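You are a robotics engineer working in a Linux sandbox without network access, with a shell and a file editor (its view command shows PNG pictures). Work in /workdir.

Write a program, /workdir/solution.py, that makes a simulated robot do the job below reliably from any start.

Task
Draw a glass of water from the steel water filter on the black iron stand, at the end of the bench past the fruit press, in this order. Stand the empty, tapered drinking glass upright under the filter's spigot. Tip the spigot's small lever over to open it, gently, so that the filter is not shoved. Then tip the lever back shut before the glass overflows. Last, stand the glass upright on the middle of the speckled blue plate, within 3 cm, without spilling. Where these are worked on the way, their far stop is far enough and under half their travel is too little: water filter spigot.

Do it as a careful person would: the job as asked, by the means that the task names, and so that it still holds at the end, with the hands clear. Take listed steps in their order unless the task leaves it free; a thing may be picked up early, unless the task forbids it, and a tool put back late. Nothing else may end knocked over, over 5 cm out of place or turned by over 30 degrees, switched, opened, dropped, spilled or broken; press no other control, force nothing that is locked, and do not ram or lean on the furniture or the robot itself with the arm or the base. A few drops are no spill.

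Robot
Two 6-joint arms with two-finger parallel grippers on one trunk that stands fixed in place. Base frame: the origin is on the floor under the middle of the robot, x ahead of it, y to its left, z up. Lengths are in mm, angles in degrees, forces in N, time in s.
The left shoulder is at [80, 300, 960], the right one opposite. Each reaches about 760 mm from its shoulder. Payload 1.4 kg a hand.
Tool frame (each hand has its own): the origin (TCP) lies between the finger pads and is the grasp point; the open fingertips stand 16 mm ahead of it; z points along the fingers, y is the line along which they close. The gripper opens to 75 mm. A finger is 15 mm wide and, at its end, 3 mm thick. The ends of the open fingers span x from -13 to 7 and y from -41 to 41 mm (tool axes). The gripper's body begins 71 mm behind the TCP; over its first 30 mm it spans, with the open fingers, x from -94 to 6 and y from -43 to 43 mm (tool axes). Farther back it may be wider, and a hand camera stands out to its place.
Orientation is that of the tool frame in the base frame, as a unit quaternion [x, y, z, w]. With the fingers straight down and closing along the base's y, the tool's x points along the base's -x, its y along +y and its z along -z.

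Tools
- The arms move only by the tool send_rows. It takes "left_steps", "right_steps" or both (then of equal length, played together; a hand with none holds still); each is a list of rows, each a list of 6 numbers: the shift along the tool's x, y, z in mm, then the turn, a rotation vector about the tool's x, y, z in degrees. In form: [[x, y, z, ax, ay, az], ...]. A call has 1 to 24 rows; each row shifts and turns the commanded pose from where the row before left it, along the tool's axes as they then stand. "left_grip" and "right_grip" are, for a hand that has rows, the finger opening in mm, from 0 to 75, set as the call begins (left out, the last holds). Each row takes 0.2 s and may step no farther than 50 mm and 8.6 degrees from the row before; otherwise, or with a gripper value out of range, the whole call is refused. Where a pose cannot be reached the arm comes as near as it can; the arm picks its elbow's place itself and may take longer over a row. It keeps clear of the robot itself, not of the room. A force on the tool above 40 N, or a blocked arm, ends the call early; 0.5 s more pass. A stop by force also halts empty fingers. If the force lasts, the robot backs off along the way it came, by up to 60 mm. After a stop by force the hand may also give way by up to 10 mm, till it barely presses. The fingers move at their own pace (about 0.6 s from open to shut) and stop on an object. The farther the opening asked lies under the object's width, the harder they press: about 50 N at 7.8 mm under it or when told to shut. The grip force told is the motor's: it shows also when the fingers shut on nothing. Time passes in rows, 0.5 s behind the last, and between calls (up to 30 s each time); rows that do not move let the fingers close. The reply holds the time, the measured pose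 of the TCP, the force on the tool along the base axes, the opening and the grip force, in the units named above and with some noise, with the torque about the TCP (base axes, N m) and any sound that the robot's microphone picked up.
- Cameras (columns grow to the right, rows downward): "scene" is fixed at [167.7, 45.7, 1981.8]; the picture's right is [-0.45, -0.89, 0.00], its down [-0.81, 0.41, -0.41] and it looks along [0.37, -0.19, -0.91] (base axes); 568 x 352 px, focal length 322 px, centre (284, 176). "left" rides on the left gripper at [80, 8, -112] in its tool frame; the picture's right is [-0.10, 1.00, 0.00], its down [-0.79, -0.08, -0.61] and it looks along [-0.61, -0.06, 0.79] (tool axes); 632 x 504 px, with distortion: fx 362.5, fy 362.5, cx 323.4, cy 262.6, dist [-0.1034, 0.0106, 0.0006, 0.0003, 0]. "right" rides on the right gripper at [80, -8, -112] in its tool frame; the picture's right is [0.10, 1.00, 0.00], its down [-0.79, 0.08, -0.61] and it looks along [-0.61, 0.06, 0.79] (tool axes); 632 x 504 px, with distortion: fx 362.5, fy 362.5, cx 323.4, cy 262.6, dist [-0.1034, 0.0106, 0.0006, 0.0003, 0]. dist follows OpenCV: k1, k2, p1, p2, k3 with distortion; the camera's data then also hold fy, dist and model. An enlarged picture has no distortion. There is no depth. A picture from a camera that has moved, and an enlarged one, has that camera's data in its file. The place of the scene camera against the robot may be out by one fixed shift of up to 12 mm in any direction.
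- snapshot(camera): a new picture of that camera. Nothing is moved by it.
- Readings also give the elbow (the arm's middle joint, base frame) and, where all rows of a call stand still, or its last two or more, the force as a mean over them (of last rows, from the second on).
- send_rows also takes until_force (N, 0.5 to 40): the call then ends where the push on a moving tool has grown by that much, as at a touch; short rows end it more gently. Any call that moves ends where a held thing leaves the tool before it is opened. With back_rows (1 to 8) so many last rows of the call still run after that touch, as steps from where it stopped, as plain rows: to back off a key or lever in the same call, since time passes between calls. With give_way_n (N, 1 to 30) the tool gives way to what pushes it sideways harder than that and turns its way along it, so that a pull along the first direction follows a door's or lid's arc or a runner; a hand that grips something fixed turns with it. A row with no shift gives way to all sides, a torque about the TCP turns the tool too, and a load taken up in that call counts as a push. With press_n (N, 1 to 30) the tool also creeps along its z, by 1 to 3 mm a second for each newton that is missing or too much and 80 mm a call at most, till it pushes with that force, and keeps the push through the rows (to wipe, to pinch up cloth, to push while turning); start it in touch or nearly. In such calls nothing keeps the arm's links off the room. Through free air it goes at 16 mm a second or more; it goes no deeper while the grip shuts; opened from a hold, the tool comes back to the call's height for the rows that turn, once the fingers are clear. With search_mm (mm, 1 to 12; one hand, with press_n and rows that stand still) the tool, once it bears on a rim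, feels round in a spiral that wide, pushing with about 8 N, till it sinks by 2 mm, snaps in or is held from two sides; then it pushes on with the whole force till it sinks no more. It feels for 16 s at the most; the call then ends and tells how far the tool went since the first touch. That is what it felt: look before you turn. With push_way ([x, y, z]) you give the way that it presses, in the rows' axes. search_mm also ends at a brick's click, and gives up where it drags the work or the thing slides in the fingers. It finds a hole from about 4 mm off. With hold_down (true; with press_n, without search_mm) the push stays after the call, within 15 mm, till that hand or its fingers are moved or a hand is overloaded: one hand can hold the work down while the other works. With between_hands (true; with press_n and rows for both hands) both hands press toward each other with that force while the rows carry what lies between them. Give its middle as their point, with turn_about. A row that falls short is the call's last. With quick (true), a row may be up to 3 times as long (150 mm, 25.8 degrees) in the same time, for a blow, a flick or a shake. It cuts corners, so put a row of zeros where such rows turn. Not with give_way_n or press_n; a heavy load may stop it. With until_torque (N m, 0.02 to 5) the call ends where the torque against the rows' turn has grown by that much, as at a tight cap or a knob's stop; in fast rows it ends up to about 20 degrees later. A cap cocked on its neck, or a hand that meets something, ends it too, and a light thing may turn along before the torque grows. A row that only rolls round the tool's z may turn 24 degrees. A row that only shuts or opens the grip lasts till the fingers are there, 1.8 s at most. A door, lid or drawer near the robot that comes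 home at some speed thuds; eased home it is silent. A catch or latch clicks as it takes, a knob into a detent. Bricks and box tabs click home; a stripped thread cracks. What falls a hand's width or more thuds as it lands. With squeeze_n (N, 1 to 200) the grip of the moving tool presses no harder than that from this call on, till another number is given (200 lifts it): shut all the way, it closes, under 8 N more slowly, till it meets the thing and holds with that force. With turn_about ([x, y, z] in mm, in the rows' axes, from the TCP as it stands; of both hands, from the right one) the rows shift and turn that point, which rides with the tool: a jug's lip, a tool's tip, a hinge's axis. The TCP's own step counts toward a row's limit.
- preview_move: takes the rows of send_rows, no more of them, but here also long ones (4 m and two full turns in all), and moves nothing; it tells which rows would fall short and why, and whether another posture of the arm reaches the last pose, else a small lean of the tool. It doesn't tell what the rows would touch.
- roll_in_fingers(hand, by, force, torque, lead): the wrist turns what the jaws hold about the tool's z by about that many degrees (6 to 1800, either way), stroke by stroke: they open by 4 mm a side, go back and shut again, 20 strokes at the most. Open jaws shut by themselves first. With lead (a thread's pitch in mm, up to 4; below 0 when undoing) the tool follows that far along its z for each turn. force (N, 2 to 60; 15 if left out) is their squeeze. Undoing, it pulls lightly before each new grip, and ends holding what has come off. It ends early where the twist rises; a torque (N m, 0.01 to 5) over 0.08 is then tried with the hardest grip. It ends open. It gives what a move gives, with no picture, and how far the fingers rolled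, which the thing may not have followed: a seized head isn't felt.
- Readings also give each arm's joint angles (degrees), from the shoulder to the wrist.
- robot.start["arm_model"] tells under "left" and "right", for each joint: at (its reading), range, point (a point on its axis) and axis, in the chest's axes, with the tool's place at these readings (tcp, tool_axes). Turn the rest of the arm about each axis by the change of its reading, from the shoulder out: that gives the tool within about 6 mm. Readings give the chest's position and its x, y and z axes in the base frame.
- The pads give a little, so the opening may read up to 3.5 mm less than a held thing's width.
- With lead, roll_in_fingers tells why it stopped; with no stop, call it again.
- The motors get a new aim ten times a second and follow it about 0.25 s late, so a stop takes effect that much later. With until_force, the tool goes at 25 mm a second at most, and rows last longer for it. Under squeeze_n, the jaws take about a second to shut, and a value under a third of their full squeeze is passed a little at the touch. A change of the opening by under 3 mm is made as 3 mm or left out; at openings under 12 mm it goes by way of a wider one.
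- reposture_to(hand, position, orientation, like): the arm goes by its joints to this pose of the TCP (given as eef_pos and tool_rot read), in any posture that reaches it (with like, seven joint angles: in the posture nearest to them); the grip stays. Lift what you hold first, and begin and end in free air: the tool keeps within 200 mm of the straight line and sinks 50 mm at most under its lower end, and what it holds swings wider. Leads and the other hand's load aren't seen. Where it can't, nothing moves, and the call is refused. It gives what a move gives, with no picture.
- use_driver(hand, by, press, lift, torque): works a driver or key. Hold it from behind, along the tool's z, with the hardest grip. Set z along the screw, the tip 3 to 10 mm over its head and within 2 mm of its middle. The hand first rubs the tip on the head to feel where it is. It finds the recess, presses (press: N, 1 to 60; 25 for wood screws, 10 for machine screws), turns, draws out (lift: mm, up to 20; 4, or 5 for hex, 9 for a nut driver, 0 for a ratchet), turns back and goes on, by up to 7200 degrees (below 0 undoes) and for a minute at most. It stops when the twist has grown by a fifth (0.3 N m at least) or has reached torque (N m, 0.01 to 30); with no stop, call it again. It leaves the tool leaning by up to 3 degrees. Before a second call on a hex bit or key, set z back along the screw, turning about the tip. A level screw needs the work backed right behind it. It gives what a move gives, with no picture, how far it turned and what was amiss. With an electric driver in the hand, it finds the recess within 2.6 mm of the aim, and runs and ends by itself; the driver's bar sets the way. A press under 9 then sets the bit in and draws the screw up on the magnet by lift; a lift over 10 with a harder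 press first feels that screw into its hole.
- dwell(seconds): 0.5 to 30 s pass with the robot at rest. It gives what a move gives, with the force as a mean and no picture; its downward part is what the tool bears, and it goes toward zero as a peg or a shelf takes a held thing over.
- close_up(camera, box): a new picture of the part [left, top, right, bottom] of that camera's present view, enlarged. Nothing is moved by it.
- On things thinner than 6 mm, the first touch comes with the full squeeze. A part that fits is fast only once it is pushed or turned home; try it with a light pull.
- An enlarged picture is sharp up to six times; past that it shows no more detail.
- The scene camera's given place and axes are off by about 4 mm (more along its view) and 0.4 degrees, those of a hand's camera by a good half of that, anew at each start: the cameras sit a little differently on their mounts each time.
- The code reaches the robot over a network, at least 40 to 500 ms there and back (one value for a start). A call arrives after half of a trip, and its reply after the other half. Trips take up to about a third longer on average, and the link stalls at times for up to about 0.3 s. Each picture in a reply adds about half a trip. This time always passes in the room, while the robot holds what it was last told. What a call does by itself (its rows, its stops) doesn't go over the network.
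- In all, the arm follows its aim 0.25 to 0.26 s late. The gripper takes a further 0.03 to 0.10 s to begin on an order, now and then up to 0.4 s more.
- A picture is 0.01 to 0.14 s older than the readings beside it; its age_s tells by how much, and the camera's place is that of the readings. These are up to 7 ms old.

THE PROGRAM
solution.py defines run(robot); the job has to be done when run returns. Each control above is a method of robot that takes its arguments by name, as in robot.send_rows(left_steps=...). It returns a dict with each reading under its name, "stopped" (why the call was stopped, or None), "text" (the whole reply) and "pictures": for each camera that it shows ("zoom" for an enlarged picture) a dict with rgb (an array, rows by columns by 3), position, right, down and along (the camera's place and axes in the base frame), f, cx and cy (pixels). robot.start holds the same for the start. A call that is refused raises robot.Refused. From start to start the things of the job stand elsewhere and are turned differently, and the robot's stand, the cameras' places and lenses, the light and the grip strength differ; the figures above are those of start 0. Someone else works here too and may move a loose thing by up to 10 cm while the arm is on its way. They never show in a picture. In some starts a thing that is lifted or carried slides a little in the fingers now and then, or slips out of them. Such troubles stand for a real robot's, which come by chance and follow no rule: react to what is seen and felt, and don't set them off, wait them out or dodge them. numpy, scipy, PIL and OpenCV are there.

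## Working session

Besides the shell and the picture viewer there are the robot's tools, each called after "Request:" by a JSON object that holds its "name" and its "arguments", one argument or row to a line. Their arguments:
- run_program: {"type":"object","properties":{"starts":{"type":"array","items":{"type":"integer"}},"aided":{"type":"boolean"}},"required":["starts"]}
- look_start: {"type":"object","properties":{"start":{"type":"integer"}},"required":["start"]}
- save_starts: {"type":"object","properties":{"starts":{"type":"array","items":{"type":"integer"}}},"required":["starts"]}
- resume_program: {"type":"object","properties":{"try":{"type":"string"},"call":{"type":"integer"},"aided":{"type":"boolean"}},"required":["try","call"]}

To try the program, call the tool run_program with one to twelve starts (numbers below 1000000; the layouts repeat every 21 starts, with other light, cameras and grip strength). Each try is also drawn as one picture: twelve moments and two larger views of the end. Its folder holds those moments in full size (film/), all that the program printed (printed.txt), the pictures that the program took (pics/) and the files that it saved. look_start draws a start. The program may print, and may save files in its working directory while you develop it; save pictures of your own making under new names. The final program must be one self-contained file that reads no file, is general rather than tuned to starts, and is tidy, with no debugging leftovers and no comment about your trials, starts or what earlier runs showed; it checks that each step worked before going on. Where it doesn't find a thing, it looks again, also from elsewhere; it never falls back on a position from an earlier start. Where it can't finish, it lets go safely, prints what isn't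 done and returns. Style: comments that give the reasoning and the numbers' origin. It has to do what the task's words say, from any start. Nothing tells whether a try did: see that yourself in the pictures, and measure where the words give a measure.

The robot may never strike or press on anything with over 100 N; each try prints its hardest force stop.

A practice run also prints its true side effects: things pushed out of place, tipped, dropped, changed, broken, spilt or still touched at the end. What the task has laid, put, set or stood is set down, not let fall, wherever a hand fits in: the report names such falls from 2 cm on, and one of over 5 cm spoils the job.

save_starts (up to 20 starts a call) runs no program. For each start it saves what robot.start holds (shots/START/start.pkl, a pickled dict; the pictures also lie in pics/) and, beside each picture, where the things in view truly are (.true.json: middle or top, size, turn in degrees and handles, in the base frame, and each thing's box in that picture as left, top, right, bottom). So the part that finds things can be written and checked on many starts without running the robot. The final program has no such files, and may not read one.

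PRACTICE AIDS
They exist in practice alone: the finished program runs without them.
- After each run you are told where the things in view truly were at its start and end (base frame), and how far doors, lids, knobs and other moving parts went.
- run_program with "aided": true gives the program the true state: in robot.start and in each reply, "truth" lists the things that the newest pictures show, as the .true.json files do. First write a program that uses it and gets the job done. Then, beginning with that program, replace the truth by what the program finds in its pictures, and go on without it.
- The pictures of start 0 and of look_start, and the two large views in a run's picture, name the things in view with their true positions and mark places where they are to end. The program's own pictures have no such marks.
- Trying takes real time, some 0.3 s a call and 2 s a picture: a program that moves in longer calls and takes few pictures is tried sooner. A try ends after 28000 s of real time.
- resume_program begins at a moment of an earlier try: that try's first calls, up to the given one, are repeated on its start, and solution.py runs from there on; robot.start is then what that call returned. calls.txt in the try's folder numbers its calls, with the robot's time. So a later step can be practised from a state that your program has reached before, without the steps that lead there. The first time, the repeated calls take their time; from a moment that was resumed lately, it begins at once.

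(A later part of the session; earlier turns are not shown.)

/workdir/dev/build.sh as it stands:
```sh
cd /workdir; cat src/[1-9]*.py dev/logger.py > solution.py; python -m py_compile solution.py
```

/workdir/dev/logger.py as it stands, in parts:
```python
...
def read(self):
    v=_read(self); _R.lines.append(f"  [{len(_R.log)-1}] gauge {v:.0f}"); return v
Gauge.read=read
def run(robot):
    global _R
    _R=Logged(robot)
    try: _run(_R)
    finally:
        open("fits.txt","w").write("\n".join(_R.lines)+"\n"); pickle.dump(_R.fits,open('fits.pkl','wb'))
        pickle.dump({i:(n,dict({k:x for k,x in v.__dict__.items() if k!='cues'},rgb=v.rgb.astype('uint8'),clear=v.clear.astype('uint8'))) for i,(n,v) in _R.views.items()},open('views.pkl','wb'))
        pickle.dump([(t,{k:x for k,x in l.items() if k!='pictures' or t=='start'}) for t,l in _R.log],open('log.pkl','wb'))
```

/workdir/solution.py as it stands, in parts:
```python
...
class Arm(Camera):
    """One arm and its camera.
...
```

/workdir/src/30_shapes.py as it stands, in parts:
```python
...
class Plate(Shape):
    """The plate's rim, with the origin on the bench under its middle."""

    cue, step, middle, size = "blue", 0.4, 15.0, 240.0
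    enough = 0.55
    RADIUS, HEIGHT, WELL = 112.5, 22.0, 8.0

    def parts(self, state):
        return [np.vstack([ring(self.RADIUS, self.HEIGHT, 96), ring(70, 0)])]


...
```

View /workdir/v/m.png

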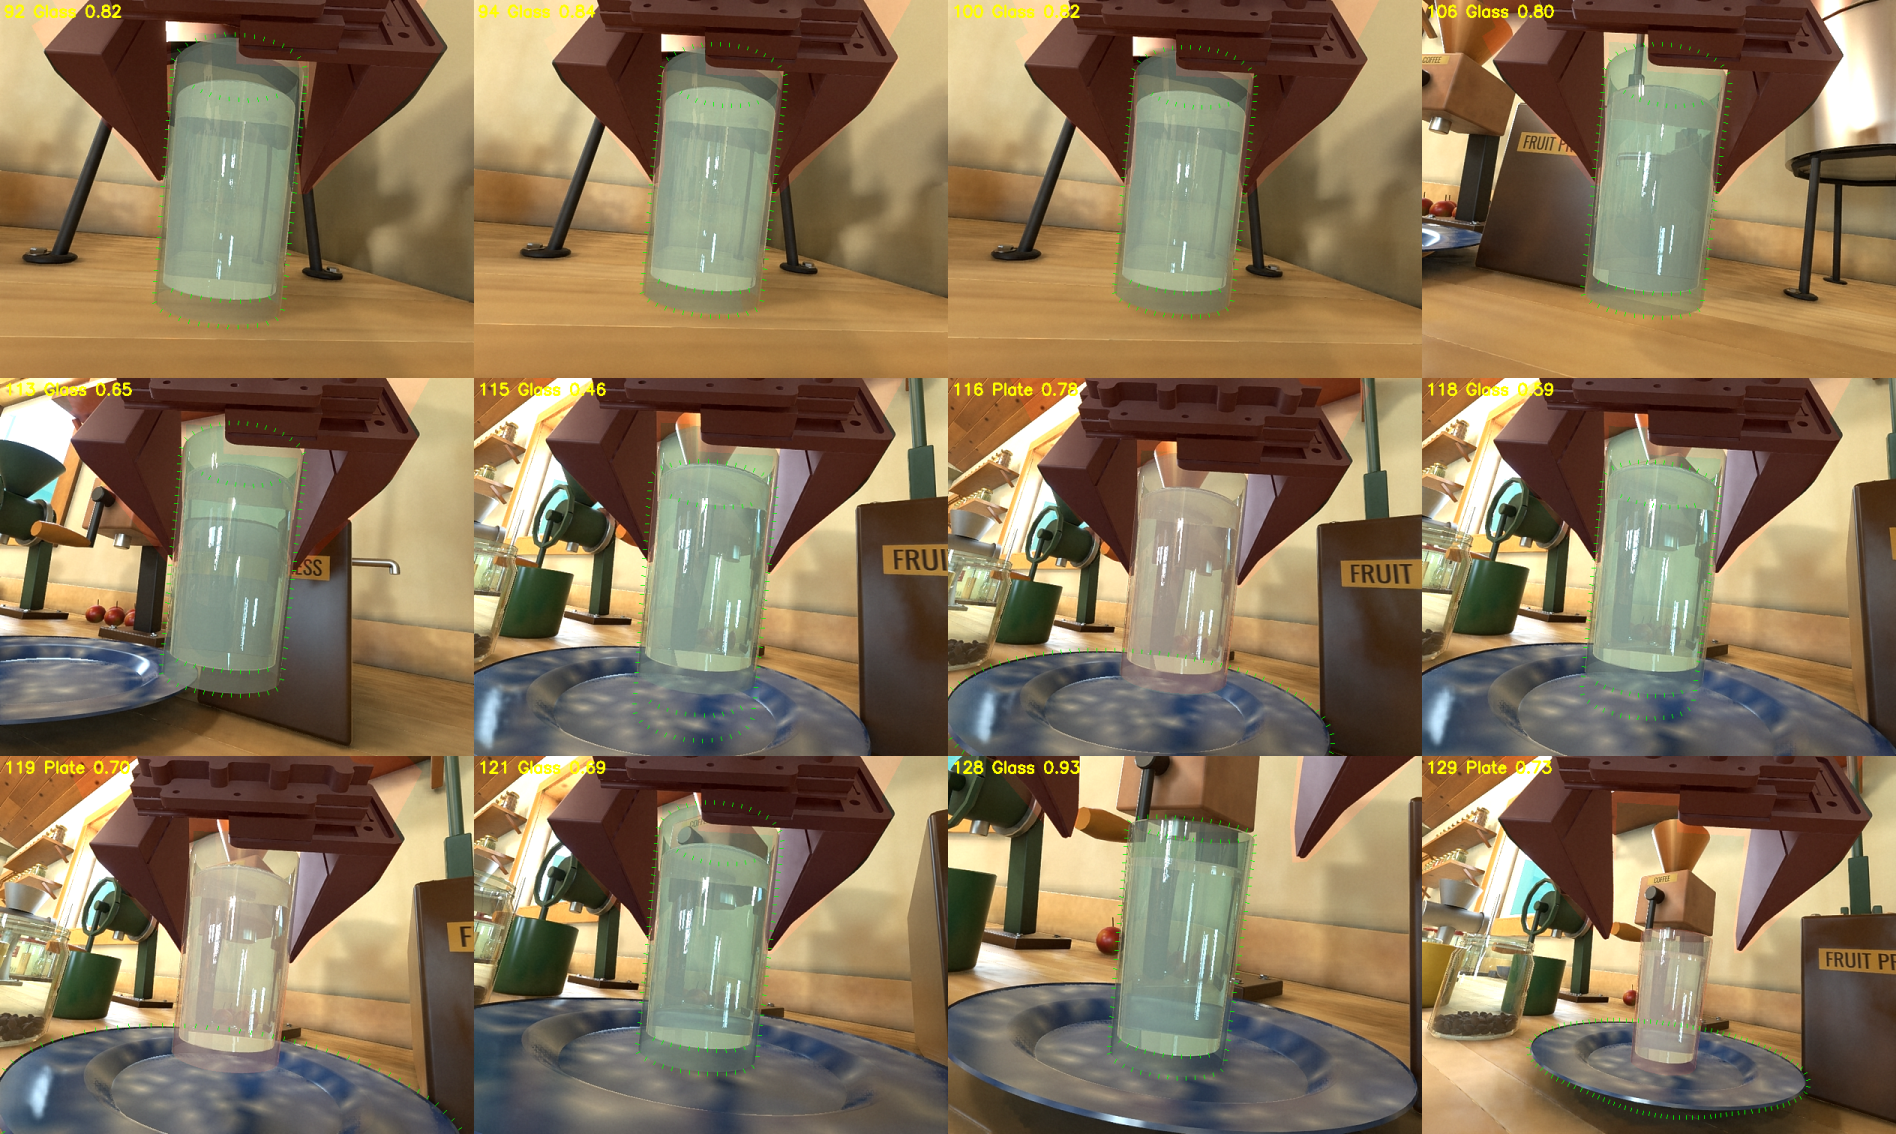

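```bash
cd /workdir && sed -i 's/RADIUS, HEIGHT, WELL = 112.5, 22.0, 8.0/RADIUS, HEIGHT, WELL = 112.5, 22.0, 5.0/' src/30_shapes.py && python - <<'E'
s=open('/workdir/dev/logger.py').read()
s=s.replace("def run(robot):\n    global _R","""_follow=Arm.follow; _leads=[]
def follow(self,path,free=True,grip=None,**o):
    try: _follow(self,path,free,grip,**o)
    finally:
        _leads.append(dict(i=len(_R.log)-1,name=self.name,free=free,goal=np.array(path[-1]),angles=self.angles.copy(),sag=self.sag.copy(),drag=self.drag.copy(),bias=self.bias.copy(),aim=self.aim,place=self.place,axes=self.axes))
Arm.follow=follow
def run(robot):
    global _R""")
s=s.replace("pickle.dump(_R.fits,open('fits.pkl','wb'))","pickle.dump(_R.fits,open('fits.pkl','wb')); pickle.dump(_leads,open('leads.pkl','wb'))")
open('/workdir/dev/logger.py','w').write(s)
E
sh dev/build.sh; wc -l solution.py
```

```text
1218 solution.py
```

Request:
{"name": "run_program", "arguments": {
  "starts": [0,2,4,6,7,17],
  "aided": true
}}

```text
start 0: the simulator could not run this start; take another

start 2: the simulator could not run this start; take another

start 4: the program ran to its end; ended at 251 s after 152 calls; force stops 0; side effects: none; picture: runs/019_start4/film.png
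truly, at the start (base frame, mm): drinking glass middle [586.0, -147.0, 968.0], turned -126.0 degrees; spot under the filter spigot top [685.0, -450.0, 910.0], turned -90.0 degrees; dinner plate middle [594.0, 163.0, 921.0], turned -13.0 degrees; coffee bean jar middle [500.0, 384.0, 960.0], turned 90.0 degrees; mug middle [471.0, 574.0, 954.0], turned 180.0 degrees; mug middle [610.0, 503.0, 954.0], turned 90.0 degrees; fifth bench cabinet drawer middle [644.0, -230.0, 755.0], slid to 0.0 (shut 0.0, open 410.0); fourth bench cabinet top drawer middle [644.0, 510.0, 755.0], slid to 0.0 (shut 0.0, open 410.0); coffee mill crank middle [675.0, 150.0, 1073.0], turned to 0.0 degrees (shut 0.0, open 360.0)
truly, at the end (base frame, mm): drinking glass middle [596.0, 168.0, 973.0], turned -105.0 degrees; spot under the filter spigot top [685.0, -450.0, 910.0], turned -90.0 degrees; dinner plate middle [594.0, 163.0, 921.0], turned -13.0 degrees; coffee mill crank middle [675.0, 150.0, 1073.0], turned to 0.0 degrees (shut 0.0, open 360.0); coffee bean jar middle [500.0, 384.0, 960.0], turned 90.0 degrees; mug middle [471.0, 574.0, 954.0], turned 180.0 degrees; mug middle [610.0, 503.0, 954.0], turned 90.0 degrees; grain mill crank middle [687.0, 480.0, 1091.0], turned to 0.0 degrees (shut 0.0, open 360.0); fifth bench cabinet drawer middle [644.0, -230.0, 755.0], slid to 0.0 (shut 0.0, open 410.0); fruit press lever middle [801.0, -120.0, 1276.0], turned to 0.0 degrees (shut 0.0, open 75.0)
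truly, parts that move: fifth bench cabinet drawer slides from 0 (shut) to 410 (open) mm: 0 at the start, 0 to 0 on the way, 0 at the end; fourth bench cabinet top drawer slides from 0 (shut) to 410 (open) mm: 0 at the start, 0 to 0 on the way, 0 at the end; coffee mill crank turns from 0 (shut) to 360 (open) degrees: 0 at the start, 0 to 0 on the way, 0 at the end; water filter spigot turns from 0 (shut) to 50 (open) degrees: -0 at the start, -0 to 50 on the way, 0 at the end; baseboard heater thermostat dial turns from 0 (shut) to 240 (open) degrees: 0 at the start, 0 to 0 on the way, 0 at the end; fruit press lever turns from 0 (shut) to 75 (open) degrees: 0 at the start, 0 to 0 on the way, 0 at the end; grain mill crank turns from 0 (shut) to 360 (open) degrees: 0 at the start, 0 to 0 on the way, 0 at the end
Trouble: the glass has been moved from under the spigot
The glass holds about 201 ml.
The glass stands 3 mm from the plate's middle.

start 6: the simulator could not run this start; take another

start 7: the simulator could not run this start; take another

start 17: the simulator could not run this start; take another
```

```bash
cd /workdir; ls -la runs | tail; free -g; nproc; df -h . | tail -1; du -sh runs; cut -c1-170 runs/019_start4/fits.txt | sed -n 1,200p
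```

```text
drwxr-xr-x  4 agent agent 4096 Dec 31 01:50 017_start1
drwxr-xr-x  4 agent agent 4096 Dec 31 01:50 017_start3
drwxr-xr-x  4 agent agent 4096 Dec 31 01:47 017_start5
drwxr-xr-x  4 agent agent 4096 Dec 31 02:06 018_start5
drwxr-xr-x  4 agent agent 4096 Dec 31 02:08 019_start0
drwxr-xr-x  4 agent agent 4096 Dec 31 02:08 019_start17
drwxr-xr-x  4 agent agent 4096 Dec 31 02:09 019_start2
drwxr-xr-x  4 agent agent 4096 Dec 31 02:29 019_start4
drwxr-xr-x  4 agent agent 4096 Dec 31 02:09 019_start6
drwxr-xr-x  4 agent agent 4096 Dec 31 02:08 019_start7
               total        used        free      shared  buff/cache   available
Mem:               3           0           3           0           0           3
Swap:              0           0           0
2
/dev/vda        252G  2.5G   79G   4% /
947M	runs
  [2] scene Plate [600.1 161.4 906.6  -0.1  -0.4   0. ] q 0.98 true [594. 163. 910.] 0 err [ 6.1 -1.6 -3.4]
  [4] scene Spigot [ 701.1 -456.5 1104.8   -0.4    0.2   -0.2  -25. ] q 1.00 true [ 695. -450. 1106.] -0.0 err [ 6.1 -6.5 -1.2]
[6] 6.6 lift_hand>rise>move r [306.4, -300.4, 1087.3] w 75.0 glass [586.0, -147.0] 910.0 0 lever -0.0 [695.0, -450.0] 
[7] 10.2 fill_glass>find_spigot>swing r [590.3, -428.3, 1131.3] w 75.0 glass [586.0, -147.0] 910.0 0 lever -0.0 [695.0, -450.0] 
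  [8] right Spigot [ 702.9 -455.2 1121.1   -0.4   -2.3    1.2  -19.5] q 0.94 true [ 695. -450. 1106.] -0.0 err [ 7.9 -5.2 15.1]
  [9] right Spigot [ 693.3 -453.3 1108.7   -0.2   -0.1    0.8  -22.6] q 0.95 true [ 695. -450. 1106.] -0.0 err [-1.7 -3.3  2.7]
[11] 18.4 find_glass>overlook>swing r [458.2, 39.7, 1066.0] w 75.0 glass [586.0, -147.0] 910.0 0 lever -0.0 [695.0, -450.0] 
  [13] right Glass [438.1  21.2 926.3  -3.6  -0.9   0. ] q 0.45 true [ 586. -147.  910.] 0 err [-147.9  168.2   16.3]
  [14] right Glass [428.5  14.7 930.9   0.2   0.1   0. ] q 0.53 true [ 586. -147.  910.] 0 err [-157.5  161.7   20.9]
  [15] right Glass [571.9  94.8 890.    0.6   1.4   0. ] q 0.37 true [ 586. -147.  910.] 0 err [-14.1 241.8 -20. ]
  [16] right Glass [514.9 172.4 927.1  -1.1   1.2   0. ] q 0.38 true [ 586. -147.  910.] 0 err [-71.1 319.4  17.1]
[17] 25.0 find_glass>overlook>swing r [497.7, -174.8, 1063.5] w 75.0 glass [586.0, -147.0] 910.0 0 
  [19] right Glass [ 576.7 -148.2  911.8    0.4    0.4    0. ] q 0.86 true [ 586. -147.  910.] 0 err [-9.3 -1.2  1.8]
[20] 28.9 pick>reach>move r [522.1, -166.4, 989.8] w 75.0 glass [586.0, -147.0] 910.0 0 
  [21] right Glass [ 579.1 -147.9  911.8    0.3   -0.7    0. ] q 0.84 true [ 586. -147.  910.] 0 err [-6.9 -0.9  1.8]
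[22] 31.5 pick>reach>move r [548.8, -154.3, 984.2] w 75.0 glass [586.0, -147.0] 910.0 0 
  [23] right Glass [ 576.8 -147.2  909.     0.1   -0.1    0. ] q 0.83 true [ 586. -147.  910.] 0 err [-9.2 -0.2 -1. ]
[24] 34.3 pick>reach>move r [578.9, -145.8, 986.0] w 75.0 glass [586.0, -147.0] 910.0 0 
  [25] right Glass [ 576.3 -150.3  909.    -1.3   -0.2    0. ] q 0.93 true [ 586. -147.  910.] 0 err [-9.7 -3.3 -1. ]
[26] 36.4 stand_under_spigot>pick>grip r [578.9, -145.5, 986.4] w 64.5 glass [586.0, -147.0] 910.0 0 
  [27] right Glass [ 572.  -146.3  910.2   -0.2    1.4    0. ] q 0.95 true [ 586. -147.  910.] 0 err [-14.    0.7   0.2]
[28] 38.9 carry>reach>move r [575.1, -146.2, 988.3] w 64.5 glass [582.0, -148.0] 910.0 1 
[29] 40.4 carry>reach>move r [574.5, -147.1, 995.6] w 64.5 glass [580.0, -146.0] 917.0 1 
[30] 41.6 carry>reach>move r [574.9, -145.6, 1002.2] w 64.5 glass [582.0, -147.0] 923.0 1 
  [31] right Glass [ 568.8 -146.5  925.7   -0.3    0.9    0. ] q 0.88 true [ 582. -147.  923.] 1 err [-13.2   0.5   2.7]
[32] 43.7 carry>reach>move r [552.8, -145.7, 1005.4] w 64.5 glass [560.0, -147.0] 926.0 2 
  [33] right Glass [ 553.5 -143.3  928.1    1.2   -2.6    0. ] q 0.86 true [ 560. -147.  926.] 2 err [-6.5  3.7  2.1]
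[34] 48.0 carry>reach>move r [554.2, -283.4, 1005.8] w 63.5 glass [558.0, -282.0] 934.0 1 
  [35] right Glass [ 547.4 -281.6  934.9    0.8    0.8    0. ] q 0.94 true [ 558. -282.  934.] 1 err [-10.6   0.4   0.9]
[36] 52.2 carry>reach>move r [556.3, -425.1, 1002.0] w 63.5 glass [560.0, -422.0] 930.0 1 lever -0.0 [695.0, -450.0] 
  [37] right Glass [ 551.3 -424.2  930.6   -0.8   -0.3    0. ] q 0.99 true [ 560. -423.  930.] 1 err [-8.7 -1.2  0.6]
[38] 57.6 carry>reach>move r [689.2, -453.5, 999.0] w 63.5 glass [693.0, -453.0] 926.0 0 lever -0.0 [695.0, -450.0] 
  [39] right Glass [ 683.2 -451.8  928.6    0.     0.1    0. ] q 0.99 true [ 693. -453.  926.] 0 err [-9.8  1.2  2.6]
[40] 60.0 carry>reach>move r [689.0, -456.6, 990.5] w 63.5 glass [693.0, -453.0] 918.0 0 
  [41] right Glass [ 682.6 -454.5  919.4    0.     0.1    0. ] q 0.99 true [ 693. -453.  918.] 0 err [-10.4  -1.5   1.4]
[42] 62.6 stand_under_spigot>set_down>move r [689.6, -454.6, 982.5] w 63.5 glass [693.0, -454.0] 910.0 0 
[43] 63.8 set_down>let_go>grip r [693.8, -455.6, 989.1] w 74.7 glass [694.0, -454.0] 910.0 0 
[44] 66.6 set_down>let_go>move r [628.0, -438.8, 1004.0] w 74.7 glass [694.0, -454.0] 910.0 0 
[45] 69.7 post_watcher>rise>move l [305.0, 300.4, 1103.4] w 75.0 glass [694.0, -454.0] 910.0 0 
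[46] 73.9 draw_water>post_watcher>swing l [378.7, 18.7, 1099.6] w 75.0 glass [694.0, -454.0] 910.0 0 
[47] 75.3 draw_water>post_watcher>move l [380.2, 16.6, 1046.5] w 75.0 glass [694.0, -454.0] 910.0 0 
  [48] left Glass [ 714.9 -484.6  895.6    0.5    4.2    0. ] q 0.71 true [ 694. -454.  910.] 0 err [ 20.9 -30.6 -14.4]
  [49] left Glass [ 713.9 -461.4  932.7   -2.8   -1.7    0. ] q 0.72 true [ 694. -454.  910.] 0 err [19.9 -7.4 22.7]
  [50] right Glass [ 684.  -451.7  910.4    0.5   -0.1    0. ] q 0.93 true [ 694. -454.  910.] 0 err [-10.    2.3   0.4]
[51] 80.8 fill_glass>draw_water>move r [590.4, -455.6, 1141.4] w 34.7 glass [694.0, -454.0] 910.0 0 
[52] 82.9 sight_lever>reach>move r [630.2, -452.0, 1141.9] w 34.7 glass [694.0, -454.0] 910.0 0 
[53] 84.1 sight_lever>reach>move r [630.9, -454.7, 1139.7] w 34.7 glass [694.0, -454.0] 910.0 0 
  [54] right Spigot [ 689.  -451.2 1106.7   -0.3    0.4   -0.1  -24.9] q 0.98 true [ 695. -450. 1106.] -0.0 err [-6.  -1.2  0.7]
[55] 86.6 sight_lever>reach>move r [649.8, -447.9, 1132.4] w 34.7 glass [694.0, -454.0] 910.0 0 lever -0.0 [695.0, -450.0] 
[56] 87.8 sight_lever>reach>move r [649.6, -451.0, 1134.9] w 34.7 glass [694.0, -454.0] 910.0 0 lever -0.0 [695.0, -450.0] 
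  [57] right Spigot [ 689.1 -449.7 1110.    -0.1   -0.1    0.   -26.4] q 1.00 true [ 695. -450. 1106.] -0.0 err [-5.9  0.3  4. ]
[58] 91.2 draw_water>reach>move r [676.5, -447.7, 1134.2] w 34.7 glass [694.0, -454.0] 910.0 0 lever -0.0 [695.0, -450.0] 
[59] 92.3 draw_water>pinch>grip r [677.0, -448.2, 1134.1] w 11.5 glass [694.0, -454.0] 910.0 0 lever 0.0 [695.0, -450.0] 
  [60] left Glass [ 699.4 -428.1  893.2    2.9    1.3    0. ] q 0.82 true [ 694. -454.  910.] 0 err [  5.4  25.9 -16.8]
[61] 95.4 get_clear>let_go>grip r [676.8, -448.8, 1134.6] w 75.0 glass [694.0, -454.0] 910.0 0 
[62] 98.2 get_clear>let_go>move r [604.2, -450.6, 1129.2] w 75.0 glass [694.0, -454.0] 910.0 0 
[63] 99.6 dismiss_watcher>rise>move l [380.1, 16.2, 1102.0] w 75.0 glass [694.0, -454.0] 910.0 0 
[64] 103.8 get_clear>dismiss_watcher>swing l [303.4, 293.1, 1104.1] w 75.0 glass [694.0, -454.0] 910.0 0 
[65] 107.6 fill_glass>find_spigot>swing r [585.1, -424.5, 1144.1] w 75.0 glass [694.0, -454.0] 910.0 0 
  [66] right Spigot [ 696.6 -451.  1108.     0.8   -0.2    0.9  -19.4] q 0.92 true [ 695. -450. 1106.] 0.0 err [ 1.6 -1.   2. ]
  [67] right Spigot [ 693.9 -452.3 1107.7    0.     0.1    0.7  -20.5] q 0.95 true [ 695. -450. 1106.] 0.0 err [-1.1 -2.3  1.7]
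[68] 112.2 find_glass>overlook>swing r [584.5, -428.6, 1073.2] w 75.0 glass [694.0, -454.0] 910.0 0 lever 0.0 [695.0, -450.0] 
  [70] right Glass [ 683.7 -459.   912.6   -0.4    0.4    0. ] q 0.93 true [ 694. -454.  910.] 0 err [-10.3  -5.    2.6]
[71] 118.0 draw_water>post_watcher>swing l [375.6, 12.8, 1101.3] w 75.0 glass [694.0, -454.0] 910.0 0 lever 0.0 [695.0, -450.0] 
[72] 119.5 draw_water>post_watcher>move l [375.4, 12.9, 1050.1] w 75.0 glass [694.0, -454.0] 910.0 0 lever 0.0 [695.0, -450.0] 
  [73] left Glass [ 731.6 -469.9  890.6    3.1    1.3    0. ] q 0.84 true [ 694. -454.  910.] 0 err [ 37.6 -15.9 -19.4]
  [74] left Glass [ 732.1 -489.9  934.5    0.    -0.1    0. ] q 0.82 true [ 694. -454.  910.] 0 err [ 38.1 -35.9  24.5]
[75] 122.8 find_glass>overlook>swing r [589.1, -431.9, 1058.2] w 75.0 glass [694.0, -454.0] 910.0 0 lever 0.0 [695.0, -450.0] 
  [77] right Glass [ 687.  -457.2  915.3   -0.1   -0.     0. ] q 0.93 true [ 694. -454.  910.] 0 err [-7.  -3.2  5.3]
[78] 128.2 fill_glass>draw_water>move r [588.7, -451.8, 1139.0] w 34.1 glass [694.0, -454.0] 910.0 0 lever 0.0 [695.0, -450.0] 
[79] 130.6 sight_lever>reach>move r [630.5, -451.7, 1139.5] w 34.1 glass [694.0, -454.0] 910.0 0 lever 0.0 [695.0, -450.0] 
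[80] 131.7 sight_lever>reach>move r [632.1, -452.3, 1135.8] w 34.1 glass [694.0, -454.0] 910.0 0 lever 0.0 [695.0, -450.0] 
  [81] right Spigot [ 689.9 -448.5 1110.5   -0.3   -0.2    0.   -25.2] q 0.97 true [ 695. -450. 1106.] 0.0 err [-5.1  1.5  4.5]
[82] 134.3 sight_lever>reach>move r [649.3, -448.2, 1133.0] w 34.1 glass [694.0, -454.0] 910.0 0 lever 0.0 [695.0, -450.0] 
  [83] right Spigot [ 689.3 -448.3 1109.9   -0.1   -0.1    0.2  -26.7] q 0.99 true [ 695. -450. 1106.] 0.0 err [-5.7  1.7  3.9]
[84] 138.1 draw_water>reach>move r [677.6, -446.7, 1136.5] w 34.1 glass [694.0, -454.0] 910.0 0 lever 0.0 [695.0, -450.0] 
[85] 139.2 draw_water>reach>move r [677.7, -448.6, 1133.6] w 34.1 glass [694.0, -454.0] 910.0 0 lever 0.0 [695.0, -450.0] 
[86] 140.4 draw_water>pinch>grip r [677.8, -449.9, 1132.4] w 11.5 glass [694.0, -454.0] 910.0 0 lever 0.0 [695.0, -450.0] 
  [87] left Glass [ 733.9 -493.6  934.1   -0.1    0.1    0. ] q 0.77 true [ 694. -454.  910.] 0 err [ 39.9 -39.6  24.1]
[89] 144.3 fill_glass>draw_water>tip r [693.9, -449.4, 1133.9] w 11.5 glass [694.0, -454.0] 910.0 0 lever 34.8 [695.0, -450.0] 
[90] 146.3 draw_water>tip>grip r [693.4, -450.1, 1134.5] w 26.4 glass [694.0, -454.0] 910.0 0 lever 50.0 [695.0, -450.0] ['heard: click']
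[91] 147.5 draw_water>pinch>grip r [693.3, -450.5, 1134.5] w 11.8 glass [694.0, -454.0] 910.0 0 lever 50.0 [695.0, -450.0] 
  [92] gauge 104
[93] 149.2 draw_water>let_run>pause r [693.3, -450.5, 1134.5] w 11.8 glass [694.0, -454.0] 910.0 0 lever 50.0 [695.0, -450.0] 
[94] 152.3 fill_glass>draw_water>tip r [677.7, -448.8, 1132.3] w 11.8 glass [694.0, -454.0] 910.0 0 lever 15.7 [695.0, -450.0] 
[95] 153.5 draw_water>tip>grip r [677.6, -448.6, 1131.8] w 25.7 glass [694.0, -454.0] 910.0 0 lever 0.0 [695.0, -450.0] ['heard: click']
[96] 155.1 draw_water>shut_spigot>move r [642.5, -448.6, 1130.2] w 33.8 glass [694.0, -454.0] 910.0 0 lever 0.0 [695.0, -450.0] 
[97] 156.3 sight_lever>reach>move r [641.8, -448.3, 1133.9] w 33.8 glass [694.0, -454.0] 910.0 0 lever 0.0 [695.0, -450.0] 
[98] 157.4 sight_lever>reach>move r [641.3, -447.3, 1141.0] w 33.8 glass [694.0, -454.0] 910.0 0 lever 0.0 [695.0, -450.0] 
[99] 158.6 sight_lever>reach>move r [641.2, -449.3, 1138.6] w 33.8 glass [694.0, -454.0] 910.0 0 lever 0.0 [695.0, -450.0] 
  [100] right Spigot [ 689.  -451.1 1109.6    0.1    0.2   -0.2  -25.8] q 0.92 true [ 695. -450. 1106.] 0.0 err [-6.  -1.1  3.6]
  [101] gauge 201
[102] 161.1 dismiss_watcher>rise>move l [376.0, 14.0, 1094.6] w 75.0 glass [694.0, -454.0] 910.0 0 lever 0.0 [695.0, -450.0] 
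[103] 165.5 draw_water>dismiss_watcher>swing l [291.6, 299.3, 1098.6] w 75.0 glass [694.0, -454.0] 910.0 0 lever 0.0 [695.0, -450.0] 
[104] 167.5 fill_glass>draw_water>move r [587.9, -450.5, 1142.9] w 75.0 glass [694.0, -454.0] 910.0 0 lever 0.0 [695.0, -450.0] 
[105] 170.5 fill_glass>draw_water>move r [608.5, -437.7, 1001.5] w 75.0 glass [694.0, -454.0] 910.0 0 lever 0.0 [695.0, -450.0] 
  [107] scene Plate [600.3 161.7 906.   -0.1  -0.1   0. ] q 0.98 true [594. 163. 910.] 0 err [ 6.3 -1.3 -4. ]
  [108] right Glass [ 685.7 -453.9  912.1    0.2   -0.8    0. ] q 0.93 true [ 694. -454.  910.] 0 err [-8.3  0.1  2.1]
[109] 175.0 pick>reach>move r [625.8, -438.5, 985.0] w 75.0 glass [694.0, -454.0] 910.0 0 lever 0.0 [695.0, -450.0] 
  [110] right Glass [ 682.9 -453.9  908.8   -0.     0.1    0. ] q 0.93 true [ 694. -454.  910.] 0 err [-11.1   0.1  -1.2]
[111] 178.5 pick>reach>move r [658.0, -448.3, 987.4] w 75.0 glass [694.0, -454.0] 910.0 0 lever 0.0 [695.0, -450.0] 
  [112] right Glass [ 682.9 -456.9  909.6   -0.1   -0.1    0. ] q 0.97 true [ 694. -454.  910.] 0 err [-11.1  -2.9  -0.4]
[113] 181.7 pick>reach>move r [685.8, -456.3, 986.6] w 75.0 glass [694.0, -454.0] 910.0 0 lever 0.0 [695.0, -450.0] 
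  [114] right Glass [ 683.2 -457.6  909.2   -0.4   -0.5    0. ] q 0.94 true [ 694. -454.  910.] 0 err [-10.8  -3.6  -0.8]
[115] 184.2 stand_on_plate>pick>grip r [685.9, -456.6, 986.5] w 64.5 glass [694.0, -454.0] 910.0 0 lever 0.0 [695.0, -450.0] 
  [116] right Glass [ 681.2 -456.   907.3    0.1    0.1    0. ] q 0.94 true [ 694. -454.  910.] 0 err [-12.8  -2.   -2.7]
[117] 187.6 carry>reach>move r [680.9, -455.7, 989.4] w 64.5 glass [688.0, -453.0] 909.0 3 lever 0.0 [695.0, -450.0] 
[118] 189.7 carry>reach>move r [680.5, -454.5, 990.8] w 64.5 glass [686.0, -454.0] 909.0 3 lever 0.0 [695.0, -450.0] 
[119] 191.7 carry>reach>move r [683.2, -456.3, 996.0] w 64.5 glass [690.0, -454.0] 915.0 2 lever 0.0 [695.0, -450.0] 
[120] 193.6 carry>reach>move r [685.9, -455.2, 1001.2] w 64.5 glass [693.0, -455.0] 920.0 1 lever 0.0 [695.0, -450.0] 
[121] 195.0 carry>reach>move r [685.8, -458.1, 1002.3] w 64.5 glass [693.0, -457.0] 921.0 1 lever 0.0 [695.0, -450.0] 
  [122] right Glass [ 681.  -457.3  923.2    0.1    0.7    0. ] q 0.94 true [ 693. -457.  921.] 1 err [-12.   -0.3   2.2]
[123] 201.0 carry>reach>move r [551.7, -419.7, 1012.7] w 64.5 glass [558.0, -420.0] 935.0 1 lever 0.0 [695.0, -450.0] 
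[124] 202.3 carry>reach>move r [550.8, -420.2, 1009.6] w 64.5 glass [558.0, -420.0] 931.0 1 lever 0.0 [695.0, -450.0] 
  [125] right Glass [ 548.2 -419.9  930.1   -0.2   -0.8    0. ] q 0.87 true [ 558. -420.  931.] 1 err [-9.8  0.1 -0.9]
[126] 207.6 carry>reach>move r [565.3, -258.5, 1010.4] w 64.5 glass [572.0, -260.0] 933.0 0 lever 0.0 [695.0, -450.0] 
  [127] right Glass [ 561.4 -257.7  930.9    0.8   -0.1    0. ] q 0.87 true [ 572. -260.  933.] 0 err [-10.6   2.3  -2.1]
[128] 212.9 carry>reach>move r [581.1, -96.2, 1006.6] w 64.5 glass [589.0, -97.0] 928.0 1 lever 0.0 [695.0, -450.0] 
  [129] right Glass [576.1 -98.7 927.8  -1.    0.3   0. ] q 0.82 true [589. -97. 928.] 1 err [-12.9  -1.7  -0.2]
[130] 215.9 carry>reach>move r [581.9, -96.9, 1016.7] w 64.5 glass [588.0, -95.0] 937.0 1 lever 0.0 [695.0, -450.0] 
[131] 217.3 carry>reach>move r [580.6, -97.7, 1026.7] w 64.5 glass [587.0, -96.0] 948.0 0 lever 0.0 [695.0, -450.0] 
  [132] right Glass [576.5 -99.2 947.5   0.2   0.    0. ] q 0.80 true [587. -96. 948.] 0 err [-10.5  -3.2  -0.5]
  [134] scene Plate [600.3 161.8 905.6  -0.   -0.2   0. ] q 0.97 true [594. 163. 910.] 0 err [ 6.3 -1.2 -4.4]
[135] 223.3 carry>reach>move r [563.9, 10.9, 1031.9] w 64.5 glass [572.0, 10.0] 952.0 1 lever 0.0 [695.0, -450.0] 
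  [136] right Glass [562.   10.9 952.1   1.2  -1.    0. ] q 0.82 true [572.  10. 953.] 1 err [-10.    0.9  -0.9]
[137] 227.5 carry>reach>move r [549.5, 119.2, 1026.2] w 64.5 glass [557.0, 119.0] 945.0 1 lever 0.0 [695.0, -450.0] 
  [138] right Glass [545.4 116.3 946.9  -0.4   0.3   0. ] q 0.71 true [557. 119. 945.] 1 err [-11.6  -2.7   1.9]
  [139] right Plate [582.  162.4 906.6   0.2   0.5   0. ] q 0.82 true [594. 163. 910.] 0 err [-12.   -0.6  -3.4]
[140] 231.8 carry>reach>move r [563.8, 144.4, 1019.7] w 64.5 glass [572.0, 144.0] 938.0 1 lever 0.0 [695.0, -450.0] 
  [141] right Glass [560.7 142.6 940.    0.2  -0.1   0. ] q 0.68 true [572. 144. 938.] 1 err [-11.3  -1.4   2. ]
  [142] right Plate [581.5 162.1 907.5   0.3   0.5   0. ] q 0.61 true [594. 163. 910.] 0 err [-12.5  -0.9  -2.5]
[143] 237.1 carry>reach>move r [580.2, 161.2, 997.6] w 64.5 glass [588.0, 160.0] 916.0 1 lever 0.0 [695.0, -450.0] 
  [144] right Glass [576.6 158.3 918.6  -0.    0.2   0. ] q 0.70 true [588. 160. 916.] 1 err [-11.4  -1.7   2.6]
[145] 240.1 stand_on_plate>set_down>move r [582.8, 164.4, 997.3] w 64.5 glass [591.0, 164.0] 914.0 2 lever 0.0 [695.0, -450.0] 
[146] 241.5 stand_on_plate>set_down>move r [583.9, 165.2, 998.2] w 64.5 glass [592.0, 165.0] 914.0 3 lever 0.0 [695.0, -450.0] 
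[147] 242.9 stand_on_plate>set_down>move r [585.0, 166.7, 997.9] w 64.5 glass [594.0, 166.0] 914.0 3 lever 0.0 [695.0, -450.0] 
[148] 244.3 set_down>let_go>grip r [587.7, 168.6, 1003.7] w 74.4 glass [596.0, 168.0] 915.0 0 lever 0.0 [695.0, -450.0] 
[149] 247.1 set_down>let_go>move r [541.0, 128.9, 1043.2] w 74.4 glass [596.0, 168.0] 915.0 0 lever 0.0 [695.0, -450.0] 
[150] 249.3 stand_on_plate>move r [500.2, 93.4, 1033.1] w 74.4 glass [596.0, 168.0] 915.0 0 lever 0.0 [695.0, -450.0] 
  [151] right Glass [581.3 165.4 912.4   0.1   1.    0. ] q 0.77 true [596. 168. 915.] 0 err [-14.7  -2.6  -2.6]
  [152] right Plate [585.8 162.4 906.7   0.3  -0.2   0. ] q 0.99 true [594. 163. 910.] 0 err [-8.2 -0.6 -3.3]
```

```bash
cd /workdir && for s in 0 2 6 7 17; do echo == $s; ls -la --time-style=full-iso runs/019_start$s | tail -n +4; ls runs/019_start$s/pics | wc -l; tail -2 runs/019_start$s/calls.txt 2>/dev/null | cut -c1-200; done; ls -la --time-style=full-iso runs/019_start4 | tail -n +4; ps aux --sort=-rss | head -5
```

```text
== 0
drwxr-xr-x  2 agent agent  4096 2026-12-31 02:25:22.135058757 +0000 .link
drwxr-xr-x  2 agent agent  4096 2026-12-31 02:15:15.683605336 +0000 pics
-rw-r--r--  1 agent agent    30 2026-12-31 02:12:59.799031625 +0000 printed.txt
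-rw-r--r--  1 agent agent 59100 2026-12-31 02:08:47.051789801 +0000 solution.py
94
== 2
drwxr-xr-x  2 agent agent  4096 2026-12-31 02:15:21.723036812 +0000 .link
drwxr-xr-x  2 agent agent  4096 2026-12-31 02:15:21.721526726 +0000 pics
-rw-r--r--  1 agent agent   171 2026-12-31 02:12:46.075031124 +0000 printed.txt
-rw-r--r--  1 agent agent 59100 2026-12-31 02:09:12.812058505 +0000 solution.py
94
== 6
drwxr-xr-x  2 agent agent  4096 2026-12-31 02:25:22.159058758 +0000 .link
drwxr-xr-x  2 agent agent  4096 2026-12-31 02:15:18.274237582 +0000 pics
-rw-r--r--  1 agent agent    30 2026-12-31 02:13:24.655032534 +0000 printed.txt
-rw-r--r--  1 agent agent 59100 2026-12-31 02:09:12.744581729 +0000 solution.py
92
== 7
drwxr-xr-x  2 agent agent  4096 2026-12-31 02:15:28.259037051 +0000 .link
drwxr-xr-x  2 agent agent  4096 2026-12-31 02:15:27.223037013 +0000 pics
-rw-r--r--  1 agent agent    30 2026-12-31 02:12:52.711031366 +0000 printed.txt
-rw-r--r--  1 agent agent 59100 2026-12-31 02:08:47.131023866 +0000 solution.py
102
== 17
drwxr-xr-x  2 agent agent  4096 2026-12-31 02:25:22.335058764 +0000 .link
drwxr-xr-x  2 agent agent  4096 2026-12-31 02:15:20.265174573 +0000 pics
-rw-r--r--  1 agent agent    30 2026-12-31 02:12:49.743031258 +0000 printed.txt
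-rw-r--r--  1 agent agent 59100 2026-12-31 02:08:47.223063010 +0000 solution.py
106
-rw-r--r--  1 agent agent     3095 1970-01-01 00:00:00.000000000 +0000 calls.txt
drwxr-xr-x  2 agent agent     4096 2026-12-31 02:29:56.371068780 +0000 film
-rw-r--r--  1 agent agent  1541410 1970-01-01 00:00:00.000000000 +0000 film.png
-rw-r--r--  1 agent agent     5952 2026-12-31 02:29:21.808804893 +0000 fits.pkl
-rw-r--r--  1 agent agent    16266 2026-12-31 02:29:21.807316563 +0000 fits.txt
-rw-r--r--  1 agent agent    61547 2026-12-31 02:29:21.811037213 +0000 leads.pkl
-rw-r--r--  1 agent agent  3016454 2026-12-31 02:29:21.939067522 +0000 log.pkl
drwxr-xr-x  2 agent agent     4096 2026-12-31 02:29:21.307067499 +0000 pics
-rw-r--r--  1 agent agent      133 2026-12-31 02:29:21.803067517 +0000 printed.txt
-rw-r--r--  1 agent agent    59100 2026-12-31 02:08:47.291480096 +0000 solution.py
-rw-r--r--  1 agent agent 81924846 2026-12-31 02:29:21.935067522 +0000 views.pkl
USER       PID %CPU %MEM    VSZ   RSS TTY      STAT START   TIME COMMAND
root         1  0.4  0.3  65244 13396 ?        S<Ll 00:11   0:34 /process_api --firecracker-init --addr 0.0.0.0:2024 --max-ws-buffer-size 32768 --block-local-connections --log-vsock-port 5002 --control-vsock-port 5001 --listen-vsock-port 2024 --tcp-readiness-only --auth-required
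agent     5315  0.0  0.1   7112  4232 ?        R    02:30   0:00 ps aux --sort=-rss
agent      449  0.0  0.0   6364  3832 ?        Ss   00:11   0:00 bash /dev/fd/3
```

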